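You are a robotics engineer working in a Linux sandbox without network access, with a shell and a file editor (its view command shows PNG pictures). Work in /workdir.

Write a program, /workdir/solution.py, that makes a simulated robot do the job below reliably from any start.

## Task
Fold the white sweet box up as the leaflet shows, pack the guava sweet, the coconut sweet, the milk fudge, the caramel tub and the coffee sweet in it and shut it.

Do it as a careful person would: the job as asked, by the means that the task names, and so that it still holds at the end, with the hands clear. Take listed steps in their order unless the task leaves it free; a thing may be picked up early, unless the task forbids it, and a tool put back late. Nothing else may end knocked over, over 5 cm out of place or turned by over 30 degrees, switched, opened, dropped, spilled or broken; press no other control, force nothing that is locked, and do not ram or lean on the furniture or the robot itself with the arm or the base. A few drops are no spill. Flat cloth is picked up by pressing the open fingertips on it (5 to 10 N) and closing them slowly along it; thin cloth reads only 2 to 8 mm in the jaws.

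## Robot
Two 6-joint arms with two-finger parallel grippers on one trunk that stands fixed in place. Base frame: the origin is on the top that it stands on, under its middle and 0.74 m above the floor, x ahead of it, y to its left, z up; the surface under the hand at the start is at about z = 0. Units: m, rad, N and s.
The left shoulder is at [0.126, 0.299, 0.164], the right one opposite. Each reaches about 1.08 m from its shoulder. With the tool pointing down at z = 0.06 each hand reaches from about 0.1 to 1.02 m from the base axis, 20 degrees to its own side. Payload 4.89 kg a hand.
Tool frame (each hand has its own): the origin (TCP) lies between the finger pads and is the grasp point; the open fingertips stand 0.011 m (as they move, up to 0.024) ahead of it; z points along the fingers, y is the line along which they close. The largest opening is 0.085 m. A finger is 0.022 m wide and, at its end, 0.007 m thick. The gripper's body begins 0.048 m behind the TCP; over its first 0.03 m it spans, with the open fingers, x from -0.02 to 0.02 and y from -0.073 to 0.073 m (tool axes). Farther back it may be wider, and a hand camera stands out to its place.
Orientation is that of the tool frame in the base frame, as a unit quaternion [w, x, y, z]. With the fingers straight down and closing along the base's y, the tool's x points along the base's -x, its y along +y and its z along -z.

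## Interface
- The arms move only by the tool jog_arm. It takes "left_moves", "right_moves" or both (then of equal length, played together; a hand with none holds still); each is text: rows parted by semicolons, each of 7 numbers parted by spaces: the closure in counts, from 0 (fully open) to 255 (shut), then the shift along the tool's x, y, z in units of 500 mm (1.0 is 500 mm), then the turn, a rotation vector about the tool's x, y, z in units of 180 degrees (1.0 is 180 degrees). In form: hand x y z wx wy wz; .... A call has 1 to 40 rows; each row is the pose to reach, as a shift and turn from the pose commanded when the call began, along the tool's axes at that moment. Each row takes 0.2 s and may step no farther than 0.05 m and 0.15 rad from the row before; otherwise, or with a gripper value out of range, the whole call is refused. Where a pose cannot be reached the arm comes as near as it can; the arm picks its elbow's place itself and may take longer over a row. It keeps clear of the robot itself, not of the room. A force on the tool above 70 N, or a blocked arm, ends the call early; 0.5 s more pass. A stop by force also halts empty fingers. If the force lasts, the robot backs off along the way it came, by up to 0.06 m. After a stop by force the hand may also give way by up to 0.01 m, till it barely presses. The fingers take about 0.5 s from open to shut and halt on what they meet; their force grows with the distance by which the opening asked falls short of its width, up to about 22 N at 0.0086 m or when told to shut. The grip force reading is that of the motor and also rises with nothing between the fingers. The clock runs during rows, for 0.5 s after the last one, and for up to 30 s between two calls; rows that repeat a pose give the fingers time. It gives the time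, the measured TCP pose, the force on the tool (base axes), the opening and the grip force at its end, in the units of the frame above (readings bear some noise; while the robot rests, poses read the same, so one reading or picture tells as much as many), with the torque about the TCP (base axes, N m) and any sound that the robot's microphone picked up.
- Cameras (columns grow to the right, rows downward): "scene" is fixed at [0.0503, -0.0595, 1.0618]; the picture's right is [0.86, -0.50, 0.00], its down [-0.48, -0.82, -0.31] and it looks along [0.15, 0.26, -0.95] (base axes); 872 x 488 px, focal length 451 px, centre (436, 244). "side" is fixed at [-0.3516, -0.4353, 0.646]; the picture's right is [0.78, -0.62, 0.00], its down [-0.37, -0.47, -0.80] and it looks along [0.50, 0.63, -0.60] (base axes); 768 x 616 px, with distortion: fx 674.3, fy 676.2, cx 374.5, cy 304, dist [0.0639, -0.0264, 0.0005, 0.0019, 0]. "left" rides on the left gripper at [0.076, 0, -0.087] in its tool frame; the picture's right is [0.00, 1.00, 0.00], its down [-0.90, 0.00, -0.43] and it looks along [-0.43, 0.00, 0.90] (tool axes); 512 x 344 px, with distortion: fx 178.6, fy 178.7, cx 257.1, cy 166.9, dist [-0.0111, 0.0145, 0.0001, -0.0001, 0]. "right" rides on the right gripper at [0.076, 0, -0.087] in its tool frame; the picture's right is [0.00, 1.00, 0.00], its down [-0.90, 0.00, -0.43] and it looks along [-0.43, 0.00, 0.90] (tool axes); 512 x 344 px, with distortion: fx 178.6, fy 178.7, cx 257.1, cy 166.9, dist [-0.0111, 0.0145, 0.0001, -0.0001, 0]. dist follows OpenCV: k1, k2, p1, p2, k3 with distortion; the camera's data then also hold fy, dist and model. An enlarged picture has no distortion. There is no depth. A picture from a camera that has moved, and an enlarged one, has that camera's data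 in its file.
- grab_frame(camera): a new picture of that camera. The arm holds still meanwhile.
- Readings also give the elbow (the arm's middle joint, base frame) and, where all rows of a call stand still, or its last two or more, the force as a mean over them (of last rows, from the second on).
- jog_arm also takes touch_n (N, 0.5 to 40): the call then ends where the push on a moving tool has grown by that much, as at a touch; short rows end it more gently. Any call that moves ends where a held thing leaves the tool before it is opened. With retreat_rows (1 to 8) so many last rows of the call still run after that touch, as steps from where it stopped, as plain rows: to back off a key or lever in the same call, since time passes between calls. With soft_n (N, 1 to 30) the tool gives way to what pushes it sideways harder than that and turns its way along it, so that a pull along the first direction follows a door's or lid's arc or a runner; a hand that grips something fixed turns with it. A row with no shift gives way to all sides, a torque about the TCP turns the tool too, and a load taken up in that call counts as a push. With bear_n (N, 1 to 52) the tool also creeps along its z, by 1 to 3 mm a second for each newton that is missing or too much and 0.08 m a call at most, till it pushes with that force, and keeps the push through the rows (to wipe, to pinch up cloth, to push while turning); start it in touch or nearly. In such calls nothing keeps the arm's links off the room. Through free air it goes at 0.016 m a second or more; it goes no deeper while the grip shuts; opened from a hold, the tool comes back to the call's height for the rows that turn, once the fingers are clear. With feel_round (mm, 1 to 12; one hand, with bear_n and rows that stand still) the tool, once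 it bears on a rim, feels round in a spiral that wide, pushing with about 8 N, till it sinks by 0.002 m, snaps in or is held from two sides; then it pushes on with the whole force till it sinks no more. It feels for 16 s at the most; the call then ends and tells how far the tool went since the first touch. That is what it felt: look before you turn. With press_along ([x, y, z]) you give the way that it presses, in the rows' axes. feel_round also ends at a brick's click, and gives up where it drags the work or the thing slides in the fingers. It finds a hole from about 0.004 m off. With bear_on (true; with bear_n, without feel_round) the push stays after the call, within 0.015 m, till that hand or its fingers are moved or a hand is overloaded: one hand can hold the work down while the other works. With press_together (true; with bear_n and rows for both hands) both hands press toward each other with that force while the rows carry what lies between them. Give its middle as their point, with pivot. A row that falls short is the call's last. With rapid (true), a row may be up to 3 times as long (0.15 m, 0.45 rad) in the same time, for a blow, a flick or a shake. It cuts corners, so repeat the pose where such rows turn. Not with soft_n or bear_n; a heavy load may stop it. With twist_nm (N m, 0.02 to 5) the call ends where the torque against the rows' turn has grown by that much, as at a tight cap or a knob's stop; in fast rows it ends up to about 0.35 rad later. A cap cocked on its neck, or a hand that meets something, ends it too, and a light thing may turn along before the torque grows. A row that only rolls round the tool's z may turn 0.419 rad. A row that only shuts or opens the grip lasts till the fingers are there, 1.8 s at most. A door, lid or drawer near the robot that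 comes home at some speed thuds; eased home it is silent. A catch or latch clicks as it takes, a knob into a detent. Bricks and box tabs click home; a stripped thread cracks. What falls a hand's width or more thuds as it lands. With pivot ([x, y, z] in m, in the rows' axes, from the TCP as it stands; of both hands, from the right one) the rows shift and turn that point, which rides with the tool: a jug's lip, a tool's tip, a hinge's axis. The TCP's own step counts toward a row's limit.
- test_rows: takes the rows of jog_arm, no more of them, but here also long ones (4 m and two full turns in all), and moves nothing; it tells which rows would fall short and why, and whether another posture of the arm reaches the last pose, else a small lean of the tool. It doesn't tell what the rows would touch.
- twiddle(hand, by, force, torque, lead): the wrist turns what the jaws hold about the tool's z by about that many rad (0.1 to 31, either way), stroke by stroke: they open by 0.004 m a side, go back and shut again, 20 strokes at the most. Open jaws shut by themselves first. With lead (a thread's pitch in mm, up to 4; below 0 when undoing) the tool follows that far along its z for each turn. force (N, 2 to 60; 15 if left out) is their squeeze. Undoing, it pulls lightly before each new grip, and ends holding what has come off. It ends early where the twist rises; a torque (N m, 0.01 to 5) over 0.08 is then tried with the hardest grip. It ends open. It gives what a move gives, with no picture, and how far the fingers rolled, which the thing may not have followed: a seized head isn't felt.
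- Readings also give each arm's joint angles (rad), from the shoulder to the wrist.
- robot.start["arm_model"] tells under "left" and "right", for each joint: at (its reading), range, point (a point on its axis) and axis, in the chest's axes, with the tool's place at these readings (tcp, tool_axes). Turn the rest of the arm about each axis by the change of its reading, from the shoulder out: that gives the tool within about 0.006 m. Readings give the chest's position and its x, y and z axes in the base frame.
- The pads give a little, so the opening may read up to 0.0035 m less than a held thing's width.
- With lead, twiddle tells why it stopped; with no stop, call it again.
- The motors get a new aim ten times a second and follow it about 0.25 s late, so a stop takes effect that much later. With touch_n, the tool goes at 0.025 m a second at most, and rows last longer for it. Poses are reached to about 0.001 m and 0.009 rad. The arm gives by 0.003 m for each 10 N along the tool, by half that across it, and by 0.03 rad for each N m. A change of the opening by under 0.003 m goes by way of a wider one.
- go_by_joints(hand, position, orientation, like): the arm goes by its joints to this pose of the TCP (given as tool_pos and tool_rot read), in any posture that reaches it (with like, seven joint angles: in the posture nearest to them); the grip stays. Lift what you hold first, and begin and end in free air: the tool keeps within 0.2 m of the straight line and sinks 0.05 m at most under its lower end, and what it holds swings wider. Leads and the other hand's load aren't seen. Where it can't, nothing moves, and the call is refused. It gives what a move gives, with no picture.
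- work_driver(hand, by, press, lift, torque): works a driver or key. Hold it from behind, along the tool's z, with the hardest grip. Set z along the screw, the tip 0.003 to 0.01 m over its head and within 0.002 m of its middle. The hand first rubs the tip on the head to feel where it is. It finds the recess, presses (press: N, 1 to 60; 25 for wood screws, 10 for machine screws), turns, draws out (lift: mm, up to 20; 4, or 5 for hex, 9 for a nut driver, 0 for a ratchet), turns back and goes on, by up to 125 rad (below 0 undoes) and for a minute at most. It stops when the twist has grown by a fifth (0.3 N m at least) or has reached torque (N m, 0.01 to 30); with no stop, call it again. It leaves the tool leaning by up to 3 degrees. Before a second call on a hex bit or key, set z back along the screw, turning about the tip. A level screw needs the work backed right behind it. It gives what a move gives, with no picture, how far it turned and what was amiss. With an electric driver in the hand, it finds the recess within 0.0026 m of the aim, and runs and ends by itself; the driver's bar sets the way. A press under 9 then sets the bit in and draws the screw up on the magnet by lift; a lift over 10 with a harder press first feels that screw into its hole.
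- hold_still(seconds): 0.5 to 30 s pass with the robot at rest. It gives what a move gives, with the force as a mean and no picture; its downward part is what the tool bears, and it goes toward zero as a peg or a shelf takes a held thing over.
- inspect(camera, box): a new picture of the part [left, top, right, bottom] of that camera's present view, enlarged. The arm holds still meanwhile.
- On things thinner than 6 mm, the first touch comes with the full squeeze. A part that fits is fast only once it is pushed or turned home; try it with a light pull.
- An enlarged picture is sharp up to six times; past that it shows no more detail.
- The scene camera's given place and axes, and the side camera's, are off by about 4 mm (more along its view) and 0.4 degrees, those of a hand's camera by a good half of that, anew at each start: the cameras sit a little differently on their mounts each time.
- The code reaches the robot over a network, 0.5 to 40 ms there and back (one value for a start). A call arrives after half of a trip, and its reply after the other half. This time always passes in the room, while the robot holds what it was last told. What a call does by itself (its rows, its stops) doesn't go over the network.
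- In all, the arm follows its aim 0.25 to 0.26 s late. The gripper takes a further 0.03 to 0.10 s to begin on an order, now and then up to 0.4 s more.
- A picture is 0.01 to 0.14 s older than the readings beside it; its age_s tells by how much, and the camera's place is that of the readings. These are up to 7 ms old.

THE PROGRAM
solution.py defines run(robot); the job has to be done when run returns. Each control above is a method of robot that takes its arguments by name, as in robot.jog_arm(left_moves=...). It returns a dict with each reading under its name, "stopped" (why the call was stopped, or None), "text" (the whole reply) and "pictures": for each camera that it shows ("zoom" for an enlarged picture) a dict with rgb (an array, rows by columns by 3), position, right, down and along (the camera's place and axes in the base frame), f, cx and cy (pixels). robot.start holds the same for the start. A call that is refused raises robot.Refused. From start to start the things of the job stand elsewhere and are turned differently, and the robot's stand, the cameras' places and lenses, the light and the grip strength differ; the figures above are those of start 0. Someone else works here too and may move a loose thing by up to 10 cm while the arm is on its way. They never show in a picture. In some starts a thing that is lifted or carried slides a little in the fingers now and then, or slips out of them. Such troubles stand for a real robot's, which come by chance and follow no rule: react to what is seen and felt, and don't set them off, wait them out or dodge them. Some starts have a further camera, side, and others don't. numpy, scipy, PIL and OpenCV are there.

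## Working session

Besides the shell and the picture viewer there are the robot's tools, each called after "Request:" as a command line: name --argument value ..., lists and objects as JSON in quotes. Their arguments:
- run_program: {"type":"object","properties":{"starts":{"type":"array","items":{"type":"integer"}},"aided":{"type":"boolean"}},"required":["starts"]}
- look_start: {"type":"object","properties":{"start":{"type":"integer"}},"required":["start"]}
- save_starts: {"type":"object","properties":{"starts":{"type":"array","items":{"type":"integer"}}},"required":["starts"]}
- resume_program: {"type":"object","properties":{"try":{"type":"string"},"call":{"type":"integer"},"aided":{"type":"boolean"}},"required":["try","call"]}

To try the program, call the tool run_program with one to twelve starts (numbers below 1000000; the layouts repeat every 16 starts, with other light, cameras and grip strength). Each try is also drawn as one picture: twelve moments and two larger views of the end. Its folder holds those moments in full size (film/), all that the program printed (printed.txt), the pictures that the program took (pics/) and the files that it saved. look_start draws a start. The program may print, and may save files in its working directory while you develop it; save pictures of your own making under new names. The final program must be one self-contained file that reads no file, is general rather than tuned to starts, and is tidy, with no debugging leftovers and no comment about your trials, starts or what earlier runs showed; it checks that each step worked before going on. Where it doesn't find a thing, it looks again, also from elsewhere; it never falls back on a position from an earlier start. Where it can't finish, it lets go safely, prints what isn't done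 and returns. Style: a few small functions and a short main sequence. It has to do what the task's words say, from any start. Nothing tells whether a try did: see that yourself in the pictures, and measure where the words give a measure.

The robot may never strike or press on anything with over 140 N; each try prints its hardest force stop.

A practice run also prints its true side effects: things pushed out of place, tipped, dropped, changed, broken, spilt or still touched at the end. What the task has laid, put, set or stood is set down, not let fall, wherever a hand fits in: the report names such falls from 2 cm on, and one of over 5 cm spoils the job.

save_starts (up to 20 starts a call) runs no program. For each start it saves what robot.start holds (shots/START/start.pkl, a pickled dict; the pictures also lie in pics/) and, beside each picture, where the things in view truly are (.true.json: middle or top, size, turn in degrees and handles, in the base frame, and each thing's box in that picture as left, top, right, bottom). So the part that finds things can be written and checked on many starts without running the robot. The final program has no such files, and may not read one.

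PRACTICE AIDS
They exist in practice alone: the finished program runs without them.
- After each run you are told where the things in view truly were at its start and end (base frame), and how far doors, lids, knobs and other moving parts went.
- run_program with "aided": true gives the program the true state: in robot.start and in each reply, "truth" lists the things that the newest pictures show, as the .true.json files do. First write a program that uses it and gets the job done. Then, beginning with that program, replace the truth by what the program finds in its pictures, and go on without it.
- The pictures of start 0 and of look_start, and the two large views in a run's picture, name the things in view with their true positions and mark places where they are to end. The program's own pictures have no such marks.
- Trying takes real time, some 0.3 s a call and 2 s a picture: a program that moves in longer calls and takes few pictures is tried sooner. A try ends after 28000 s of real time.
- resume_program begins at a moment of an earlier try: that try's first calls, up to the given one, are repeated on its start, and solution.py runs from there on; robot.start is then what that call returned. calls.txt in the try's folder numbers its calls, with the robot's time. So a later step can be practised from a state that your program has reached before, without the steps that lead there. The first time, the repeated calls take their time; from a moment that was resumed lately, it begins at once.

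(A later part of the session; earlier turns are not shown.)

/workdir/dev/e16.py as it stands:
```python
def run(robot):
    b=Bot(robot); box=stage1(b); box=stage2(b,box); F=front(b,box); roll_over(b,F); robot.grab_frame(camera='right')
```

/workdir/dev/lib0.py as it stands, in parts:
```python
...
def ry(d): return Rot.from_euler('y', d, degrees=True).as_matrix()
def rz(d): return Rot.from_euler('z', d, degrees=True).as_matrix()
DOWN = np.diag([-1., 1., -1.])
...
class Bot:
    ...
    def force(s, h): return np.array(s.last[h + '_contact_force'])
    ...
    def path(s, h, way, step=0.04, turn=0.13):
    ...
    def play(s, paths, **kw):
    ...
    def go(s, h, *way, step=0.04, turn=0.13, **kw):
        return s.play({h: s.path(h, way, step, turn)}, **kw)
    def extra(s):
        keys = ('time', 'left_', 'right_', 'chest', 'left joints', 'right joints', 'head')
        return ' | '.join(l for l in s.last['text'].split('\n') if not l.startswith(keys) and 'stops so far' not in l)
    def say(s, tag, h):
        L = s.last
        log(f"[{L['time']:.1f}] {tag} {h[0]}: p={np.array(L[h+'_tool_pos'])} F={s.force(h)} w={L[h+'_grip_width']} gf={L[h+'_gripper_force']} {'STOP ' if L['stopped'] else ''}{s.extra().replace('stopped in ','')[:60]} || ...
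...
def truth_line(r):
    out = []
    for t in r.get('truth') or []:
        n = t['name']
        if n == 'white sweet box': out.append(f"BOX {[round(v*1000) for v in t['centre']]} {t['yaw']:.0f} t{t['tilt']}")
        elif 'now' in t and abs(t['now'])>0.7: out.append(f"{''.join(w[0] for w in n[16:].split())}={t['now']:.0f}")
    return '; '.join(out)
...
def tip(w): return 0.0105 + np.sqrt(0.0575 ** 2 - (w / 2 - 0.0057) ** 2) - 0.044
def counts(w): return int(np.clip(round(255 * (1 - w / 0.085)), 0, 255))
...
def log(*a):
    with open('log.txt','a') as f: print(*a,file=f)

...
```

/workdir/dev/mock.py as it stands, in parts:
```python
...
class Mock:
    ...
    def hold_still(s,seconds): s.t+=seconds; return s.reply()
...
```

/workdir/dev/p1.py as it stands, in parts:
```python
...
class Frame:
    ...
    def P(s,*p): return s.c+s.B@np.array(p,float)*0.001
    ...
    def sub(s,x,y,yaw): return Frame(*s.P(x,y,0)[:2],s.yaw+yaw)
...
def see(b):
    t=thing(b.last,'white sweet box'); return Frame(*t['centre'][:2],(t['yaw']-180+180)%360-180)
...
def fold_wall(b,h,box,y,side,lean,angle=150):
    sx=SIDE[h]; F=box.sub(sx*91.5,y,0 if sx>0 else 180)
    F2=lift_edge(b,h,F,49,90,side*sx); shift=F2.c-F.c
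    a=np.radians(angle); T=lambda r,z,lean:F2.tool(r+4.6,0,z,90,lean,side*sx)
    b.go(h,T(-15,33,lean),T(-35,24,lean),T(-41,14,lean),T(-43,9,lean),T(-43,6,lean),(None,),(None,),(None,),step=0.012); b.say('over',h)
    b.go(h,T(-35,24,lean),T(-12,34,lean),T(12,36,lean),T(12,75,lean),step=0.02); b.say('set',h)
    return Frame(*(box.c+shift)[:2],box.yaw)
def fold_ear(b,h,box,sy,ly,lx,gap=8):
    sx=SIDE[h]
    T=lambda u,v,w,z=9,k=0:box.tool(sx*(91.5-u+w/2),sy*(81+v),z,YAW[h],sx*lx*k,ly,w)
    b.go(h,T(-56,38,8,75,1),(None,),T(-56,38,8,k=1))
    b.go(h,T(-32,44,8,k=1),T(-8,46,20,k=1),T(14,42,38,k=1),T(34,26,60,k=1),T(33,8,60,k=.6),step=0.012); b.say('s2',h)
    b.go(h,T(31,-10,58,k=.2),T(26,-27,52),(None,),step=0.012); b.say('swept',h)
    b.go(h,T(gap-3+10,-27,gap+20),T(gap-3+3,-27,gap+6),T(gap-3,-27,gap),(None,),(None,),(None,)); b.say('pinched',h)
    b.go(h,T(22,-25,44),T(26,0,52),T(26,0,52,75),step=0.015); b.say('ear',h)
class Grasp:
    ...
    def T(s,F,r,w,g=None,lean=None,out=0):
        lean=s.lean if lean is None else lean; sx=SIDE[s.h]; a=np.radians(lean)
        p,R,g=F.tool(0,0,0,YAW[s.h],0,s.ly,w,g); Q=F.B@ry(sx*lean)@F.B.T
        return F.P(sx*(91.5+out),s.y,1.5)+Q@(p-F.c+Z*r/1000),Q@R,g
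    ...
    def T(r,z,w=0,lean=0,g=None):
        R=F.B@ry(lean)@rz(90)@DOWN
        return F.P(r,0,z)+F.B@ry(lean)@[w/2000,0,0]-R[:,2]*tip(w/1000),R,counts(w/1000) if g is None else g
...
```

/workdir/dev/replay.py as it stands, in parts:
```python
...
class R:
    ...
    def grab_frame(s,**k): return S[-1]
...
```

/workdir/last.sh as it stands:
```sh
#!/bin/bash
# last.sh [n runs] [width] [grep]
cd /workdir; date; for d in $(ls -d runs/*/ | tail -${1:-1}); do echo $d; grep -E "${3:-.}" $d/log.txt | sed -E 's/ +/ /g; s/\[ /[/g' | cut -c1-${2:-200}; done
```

```bash
cd /workdir && python3 - <<'E'
s=open('dev/p1.py').read()
s=s.replace("b.go(h,T(22,-25,44),T(26,0,52),T(26,0,52,75),step=0.015); b.say('ear',h)","b.go(h,T(19,-27,24),T(34,-27,38),T(50,-25,52),(None,),T(49,-25,52,44),T(40,-22,52,52),T(36,-15,52,75),step=0.015); b.say('ear',h)")
s=s.replace("(None,),(None,),(None,),step=0.012); b.say('over',h)","(None,),(None,),(None,),step=0.012); b.say('over',h)\n    if h=='left': b.r.hold_still(seconds=10)\n    else: b.go(h,*[T(-35,24,lean),T(-41,14,lean),T(-43,9,lean),T(-43,6,lean),(None,)]*3,step=0.012); b.say('over',h)")
open('dev/p1.py','w').write(s)
E
cat dev/lib0.py dev/p1.py dev/e16.py > solution.py; cat dev/mock.py | head -70; cd dev; python3 mock.py 12 2>&1 | tail -20
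```

```text
"""kinematic stand-in for the robot: reports rows with little clearance"""
import sys, pickle, importlib.util, traceback
sys.path.insert(0,'/workdir/dev')
import kin
from tools import *
class Mock:
    class Refused(Exception): pass
    def __init__(s,i,lim=0.036):
        s.start=pickle.load(open(f'/workdir/shots/{i}/start.pkl','rb')); s.truth=list(truths(i).values()); s.start['truth']=s.truth
        s.P={h:(np.array(s.start[h+'_tool_pos']),qmat(s.start[h+'_tool_rot'])) for h in ('left','right')}
        s.w={h:0.085 for h in s.P}; s.q={h:kin.ik(h,*s.P[h]) for h in s.P}; s.t=0; s.lim=lim; s.mock=True; s.n=0; s.worst=[]
    def reply(s):
        r=dict(time=s.t,stopped=None,text='',truth=s.truth,pictures=s.start['pictures'])
        for h in s.P:
            r.update({h+'_tool_pos':list(s.P[h][0].round(4)),h+'_tool_rot':mquat(s.P[h][1]),h+'_contact_force':[0,0,0],h+'_torque':[0,0,0],h+'_grip_width':round(s.w[h],4),h+'_gripper_force':0,h+'_joint angles':kin.q7(s.q[h])})
        return r
    def jog_arm(s,left_moves=None,right_moves=None,**kw):
        rows={h:np.array([[float(v) for v in r.split()] for r in m.split(';')]) for h,m in (('left',left_moves),('right',right_moves)) if m}
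        P0=dict(s.P); worst=(9,); s.n+=1
        n=len(next(iter(rows.values()))); assert n<=40
        if 'touch_n' in kw: n=max(1,int(n*0.6))
        for i in range(n):
            for h,r in rows.items():
                p=P0[h][0]+P0[h][1]@r[i,1:4]*0.5; R=P0[h][1]@Rot.from_rotvec(r[i,4:]*np.pi).as_matrix()
                k=3 if kw.get('rapid') else 1
                rv=Rot.from_matrix(s.P[h][1].T@R).as_rotvec()
                assert np.linalg.norm(p-s.P[h][0])<=0.05*k and np.linalg.norm(rv)<=(0.419 if np.linalg.norm(rv[:2])<1e-3 else 0.15*k),'step'
                s.P[h]=(p,R); s.w[h]=0.085*(1-r[i,0]/255); q=kin.ik(h,p,R)
                if q is None: worst=min(worst,(-1,'noik',h,i,tuple(p.round(3))))
                else:
                    if np.abs(q-s.q[h]).max()>1.5: worst=min(worst,(-0.6,'jump J%d'%(np.abs(q-s.q[h]).argmax()+1),h,i,tuple(p.round(3))))
                    s.q[h]=q
            for h in rows:
                o='left' if h=='right' else 'right'
                c=kin.clear(h,s.q[h],s.w[h],other=kin.caps(o,s.q[o],s.w[o])); worst=min(worst,(round(float(c[0]),3),c[1],h,i,tuple(s.P[h][0].round(3))))
        s.t+=0.2*n+0.5
        if len(rows)==1 and 'right' in rows and max(P0['right'][0][2],s.P['right'][0][2])<0.03 and P0['right'][0][0]<0.17 and s.w['right']<0.001 and not kw and abs(P0['right'][0][2]-s.P['right'][0][2])<1e-4 and s.n<16:
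            t=[t for t in s.truth if t['name']=='white sweet box'][0]; t['centre']=list(np.array(t['centre'])+0.8*(s.P['right'][0]-P0['right'][0]))
        if worst[0]<s.lim:
            fr=[f'{f.name}:{f.lineno}' for f in traceback.extract_stack() if 'solution' in f.filename or 'sol_' in f.filename]
            print('TIGHT',s.n,str(worst).replace('np.float64',''),fr[:3]); s.worst.append(worst)
        r=s.reply(); r['stopped']='touch' if 'touch_n' in kw else None; return r
    def hold_still(s,seconds): s.t+=seconds; return s.reply()
    def grab_frame(s,camera): return s.reply()
    def inspect(s,camera,box): return s.reply()
class Cut(Exception): pass
def loadsol(path):
    spec=importlib.util.spec_from_file_location('sol',path); m=importlib.util.module_from_spec(spec); spec.loader.exec_module(m); return m
if __name__=='__main__':
    import os; os.chdir('/tmp')
    m=loadsol('/workdir/solution.py')
    for a in sys.argv[1:]:
        if ':' in a:      # run:call  -> state saved by the program
            d,n=a.split(':'); d=glob.glob(f'/workdir/runs/{d}*')[0]
            S=[json.loads(l) for l in open(d+'/states.txt')]; S=S[-1] if n=='end' else min(S,key=lambda r:abs(r['time']-float(n)))
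            r=Mock(int(d.split('start')[-1])%16); r.start.update(S); r.truth=S.get('truth') or r.truth
            r.P={h:(np.array(S[h+'_tool_pos']),qmat(S[h+'_tool_rot'])) for h in r.P}; r.q={h:kin.ik(h,*r.P[h]) for h in r.P}; r.w={h:S[h+'_grip_width'] for h in r.P}
        else: r=Mock(int(a))
        m.run(r); print('start',a,'time',round(r.t),'calls',r.n)
TIGHT 21 (0.035, 'palm/w3(o)', 'left', 6, ((-0.01), (0.212), (0.035))) ['run:265', 'stage1:212', 'fold_wall:170']
TIGHT 56 (0.035, 'w1/w2(o)', 'left', 1, ((-0.077), (0.139), (0.034))) ['run:265', 'stage2:219', 'fold_ear:181']
TIGHT 57 (0.025, 'w1/w2(o)', 'left', 4, ((-0.055), (0.137), (0.042))) ['run:265', 'stage2:219', 'fold_ear:182']
TIGHT 91 (0.026, 'w2/fore(o)', 'right', 5, ((0.118), (0.205), (0.112))) ['run:265', 'front:249', 'go:61']
TIGHT 92 (0.031, 'w2/fore(o)', 'right', 0, ((0.115), (0.202), (0.112))) ['run:265', 'roll_over:256', 'go:61']
TIGHT 96 (0.034, 'w3/w1(o)', 'right', 1, ((0.079), (0.193), (0.064))) ['run:265', 'roll_over:259', 'go:61']
TIGHT 97 (0.029, 'w3/w1(o)', 'right', 1, ((0.08), (0.193), (0.054))) ['run:265', 'roll_over:259', 'go:61']
TIGHT 98 (0.026, 'w3/w1(o)', 'right', 1, ((0.083), (0.193), (0.047))) ['run:265', 'roll_over:259', 'go:61']
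TIGHT 99 (0.028, 'w3/w1(o)', 'right', 0, ((0.085), (0.193), (0.045))) ['run:265', 'roll_over:259', 'go:61']
TIGHT 100 (0.032, 'w3/w1(o)', 'right', 0, ((0.09), (0.193), (0.041))) ['run:265', 'roll_over:261', 'go:61']
TIGHT 101 (0.032, 'w3/w1(o)', 'right', 0, ((0.089), (0.193), (0.04))) ['run:265', 'roll_over:262', 'go:61']
TIGHT 102 (0.032, 'w3/w1(o)', 'right', 0, ((0.089), (0.193), (0.069))) ['run:265', 'roll_over:263', 'go:61']
start 12 time 198 calls 102
```

Request:
run_program --starts '[12]' --aided true

```text
start 12: the program ran to its end; ended at 178 s after 78 calls; force stops 0; side effects: sweet box is still touched; sweet box front is still touched; sweet box inner is still touched; picture: runs/028_start12/film.png
truly, at the start (base frame, m): white sweet box middle [0.085, 0.176, 0.002], turned -179.0 degrees; guava sweet middle [0.299, 0.297, 0.018], turned -86.0 degrees; white sweet box inside top [0.085, 0.175, 0.003], turned -179.0 degrees; coconut sweet middle [0.299, 0.207, 0.018], turned -90.0 degrees; milk fudge middle [0.298, 0.117, 0.018], turned -96.0 degrees; caramel tub middle [0.298, 0.027, 0.018], turned -90.0 degrees; coffee sweet middle [0.298, -0.063, 0.018], turned -87.0 degrees; sweet box leaflet middle [0.513, 0.045, 0.133], turned -73.0 degrees; yellow face cloth middle [0.356, 0.613, 0.02], its own corners [[0.258, 0.627, 0.003], [0.335, 0.555, 0.003], [0.529, 0.632, 0.003], [0.325, 0.723, 0.005]], 34% lying open; sweets board middle [0.298, 0.117, 0.005], turned -90.0 degrees; white sweet box left front ear middle [0.2, 0.288, 0.002], turned to -0.0 degrees (shut 90.0, open 0.0); white sweet box left back ear middle [0.203, 0.07, 0.002], turned to 0.0 degrees (shut 90.0, open 0.0); white sweet box left lid wing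 middle [0.195, -0.037, 0.002], turned to 0.0 degrees (shut 90.0, open 0.0)
truly, at the end (base frame, m): white sweet box middle [0.032, 0.204, 0.002], turned 90.0 degrees; guava sweet middle [0.299, 0.297, 0.018], turned -86.0 degrees; white sweet box inside top [0.03, 0.204, 0.003], turned 90.0 degrees; coconut sweet middle [0.299, 0.207, 0.018], turned -90.0 degrees; milk fudge middle [0.298, 0.117, 0.018], turned -96.0 degrees; caramel tub middle [0.298, 0.027, 0.018], turned -90.0 degrees; coffee sweet middle [0.298, -0.063, 0.018], turned -87.0 degrees; white sweet box wall top middle [0.114, 0.204, 0.05], turned to 97.1 degrees (shut 90.0, open 0.0); white sweet box inner wall middle [0.095, 0.204, 0.031], turned to 46.1 degrees (shut 90.0, open 0.0); white sweet box front wall middle [0.116, 0.204, 0.026], turned to 88.4 degrees (shut 90.0, open 0.0); white sweet box back wall middle [-0.077, 0.204, 0.002], turned to 0.0 degrees (shut 90.0, open 0.0); white sweet box right back ear middle [-0.048, 0.268, 0.026], turned to 91.6 degrees (shut 90.0, open 0.0); white sweet box left front ear middle [0.112, 0.142, 0.026], turned to 89.9 degrees (shut 90.0, open 0.0); white sweet box left back ear middle [-0.048, 0.14, 0.026], turned to 93.1 degrees (shut 90.0, open 0.0); white sweet box right front ear middle [0.112, 0.266, 0.026], turned to 89.9 degrees (shut 90.0, open 0.0); white sweet box left side middle [0.032, 0.113, 0.026], turned to 90.2 degrees (shut 90.0, open 0.0)
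truly, parts that move: white sweet box left front ear turns from 90 (shut) to 0 (open) degrees: -0 at the start, -78.5 to 172 on the way, 89.9 at the end; white sweet box left back ear turns from 90 (shut) to 0 (open) degrees: 0 at the start, -78.4 to 172 on the way, 93.1 at the end; white sweet box left lid wing turns from 90 (shut) to 0 (open) degrees: 0 at the start, 0 to 0 on the way, 0 at the end; white sweet box right side turns from 90 (shut) to 0 (open) degrees: 0 at the start, 0 to 161.4 on the way, 89.8 at the end; white sweet box right front ear turns from 90 (shut) to 0 (open) degrees: -0 at the start, -78.9 to 172 on the way, 89.9 at the end; white sweet box right back ear turns from 90 (shut) to 0 (open) degrees: 0 at the start, -78.9 to 172 on the way, 91.6 at the end; white sweet box front wall turns from 90 (shut) to 0 (open) degrees: -0 at the start, -0.2 to 90.7 on the way, 88.4 at the end; white sweet box wall top turns from 90 (shut) to 0 (open) degrees: -0 at the start, -0 to 97.5 on the way, 97.1 at the end
```

```bash
cd /workdir && ./last.sh 1 230 "over|set|ear |up|open|at-|squeeze|STOP|SHORT|carried|pinch "
```

```text
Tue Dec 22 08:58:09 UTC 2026
runs/028_start12/
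[37.2] over l: p=[-0.024 0.2133 0.0382] F=[-10.3 6.8 25.9] w=0.0 gf=28.3 || BOX [41, 196, 1] -179 t0; rs=161; rfe=-79; rbe=-79
[49.7] set l: p=[-0.0775 0.2121 0.1003] F=[0.7 0.2 -0.3] w=0.0 gf=31.2 || BOX [41, 196, 2] -179 t0; rs=96; rfe=-45; rbe=-45
[56.1] pinch l: p=[-0.0619 0.1688 0.0483] F=[0. 0.7 0.6] w=0.0028 gf=34.0 || BOX [35, 196, 2] -178 t0; rs=82; rbe=-45; rfe=-45
[57.0] carried l: p=[-0.0684 0.171 0.0484] F=[0.2 0.4 1.8] w=0.0028 gf=34.1 || BOX [30, 196, 2] -180 t0; rs=82; rbe=-45; rfe=-45
[77.5] over r: p=[0.0886 0.1482 0.0382] F=[3.9 -1.5 20.5] w=0.0 gf=31.5 || BOX [29, 193, 1] 179 t0; lbe=-77; rs=82; ls=161; rfe=-45; rbe=-45; lfe=-77
[81.6] over r: p=[0.0887 0.1468 0.0381] F=[5.5 -6. 22.1] w=0.0 gf=31.8 || BOX [29, 193, 1] 179 t0; lbe=-78; rs=82; ls=161; rfe=-45; rbe=-45; lfe=-78
[83.6] set r: p=[0.141 0.1465 0.0997] F=[0.3 -0.1 0.3] w=0.0 gf=31.1 || BOX [30, 193, 2] 179 t0; rs=82; ls=90; lbe=-40; rfe=-45; rbe=-45
[95.1] ear r: p=[0.1139 0.1252 0.0953] F=[0.6 -0.6 -0.3] w=0.0521 gf=0.0 || BOX [31, 193, 2] 180 t0; rs=82; lbe=94; ls=87; rfe=-45; rbe=-45
[101.3] pinch r: p=[0.1392 0.2292 0.0465] F=[-0.9 -0.7 2.5] w=0.0026 gf=33.7 || BOX [32, 193, 4] 179 t1; ls=70; lfe=-30; lbe=93; rs=82; rfe=-45; bw=1
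[112.6] ear l: p=[-0.0501 0.1286 0.0947] F=[0. 0.1 -0.9] w=0.0516 gf=0.0 || BOX [32, 193, 3] 179 t1; ls=70; rbe=94; lfe=-27; rs=77; lbe=93; bw=1
[114.0] carried r: p=[0.1383 0.1894 0.046 ] F=[0.1 -0.6 0.6] w=0.0031 gf=33.6 || BOX [31, 153, 4] 179 t1; ls=70; lfe=-29; rs=78; rbe=92; lbe=93; rfe=-45; bw=1
[125.2] ear l: p=[-0.0522 0.2157 0.0982] F=[-0.6 -0.1 0.6] w=0.0524 gf=0.1 || BOX [30, 153, 4] 179 t1; ls=70; rfe=93; lfe=-29; rs=78; lbe=93; rbe=92
[131.7] carried r: p=[0.0676 0.1114 0.0489] F=[0. -0.6 0.4] w=0.0029 gf=33.5 || BOX [30, 205, 4] 90 t1; ls=87; lfe=-31; lbe=93; rfe=92
 SHORT right 0.0043 
[149.6] ear r: p=[0.1008 0.1244 0.0985] F=[-0.1 0.2 0.1] w=0.0525 gf=0.0 || BOX [32, 205, 1] 90 t0; rbe=92; lbe=93; lfe=94; ls=89; rs=79; l=-1
[160.8] up16 r: p=[0.2149 0.2045 0.0579] F=[8.1 -2. 1.4] w=0.0001 gf=31.5 || BOX [31, 204, 1] 90 t0; iw=11; rbe=92; wt=11; lbe=93; fw=10; rs=79; lfe=94; rfe=92
[162.7] up30 r: p=[0.1955 0.2043 0.0834] F=[5.3 -0.2 1.5] w=0.0001 gf=30.9 || BOX [31, 204, 1] 90 t0; iw=14; rbe=92; wt=29; lbe=93; fw=17; rs=79; rfe=92; lfe=94
[164.7] up48 r: p=[0.1714 0.2042 0.1033] F=[3.3 0.9 0.7] w=0.0001 gf=31.4 || BOX [31, 204, 1] 90 t0; iw=13; rbe=92; wt=34; lbe=93; fw=34; rfe=92; lfe=94; rs=79
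[166.6] up66 r: p=[0.1415 0.2037 0.1157] F=[2.1 0.5 1.7] w=0.0001 gf=30.8 || BOX [31, 204, 1] 90 t0; iw=10; rbe=92; wt=32; lbe=93; fw=57; rfe=92; lfe=94; rs=79
[169.2] up r: p=[0.0941 0.1927 0.1008] F=[0. -0.4 3. ] w=0.0001 gf=31.4 || BOX [31, 204, 1] 90 t0; iw=11; wt=46; rbe=92; lbe=93; fw=87; lfe=94; rfe=93; rs=79
[171.6] open r: p=[0.1143 0.1926 0.0956] F=[0.6 1.2 3.3] w=0.0485 gf=0.9 || BOX [31, 204, 1] 90 t0; iw=9; wt=43; rbe=92; fw=91; lbe=93; lfe=96; rfe=96; rs=80
[172.7] at-33 r: p=[0.1093 0.1927 0.0874] F=[0. -0.3 4.3] w=0.0485 gf=1.0 || BOX [31, 204, 1] 90 t0; iw=12; wt=52; rbe=92; fw=91; lbe=93; lfe=96; rfe=98; rs=82
[174.1] at-36.5 r: p=[0.1049 0.1935 0.075 ] F=[0.5 -0.7 3.7] w=0.0485 gf=0.0 || BOX [31, 204, 1] 90 t0; wt=72; iw=12; fw=91; rbe=92; lfe=96; lbe=93; rfe=98; rs=86
[175.2] at-35.6 r: p=[0.1016 0.1937 0.0651] F=[0.1 -2. 2.8] w=0.0426 gf=0.9 || BOX [31, 204, 1] 90 t0; wt=91; iw=11; fw=91; rbe=92; lfe=94; lbe=93; rfe=94; rs=90
[176.3] at-30.5 r: p=[0.1031 0.1941 0.0564] F=[-0.4 -0.8 4.3] w=0.0358 gf=0.6 || BOX [31, 204, 1] 90 t0; wt=98; iw=26; fw=88; rbe=92; lfe=90; lbe=93; rfe=90; ls=90
[177.6] at-22.3 r: p=[0.1048 0.1943 0.05 ] F=[-0.2 0.4 1. ] w=0.0267 gf=3.0 STOP row 3 (right hand): the held thing left the tool; the comman || BOX [32, 204, 2] 90 t0; wt=97; iw=46; fw=88; rbe=92; lfe=90; lbe=93; rfe=90; ls=90
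```

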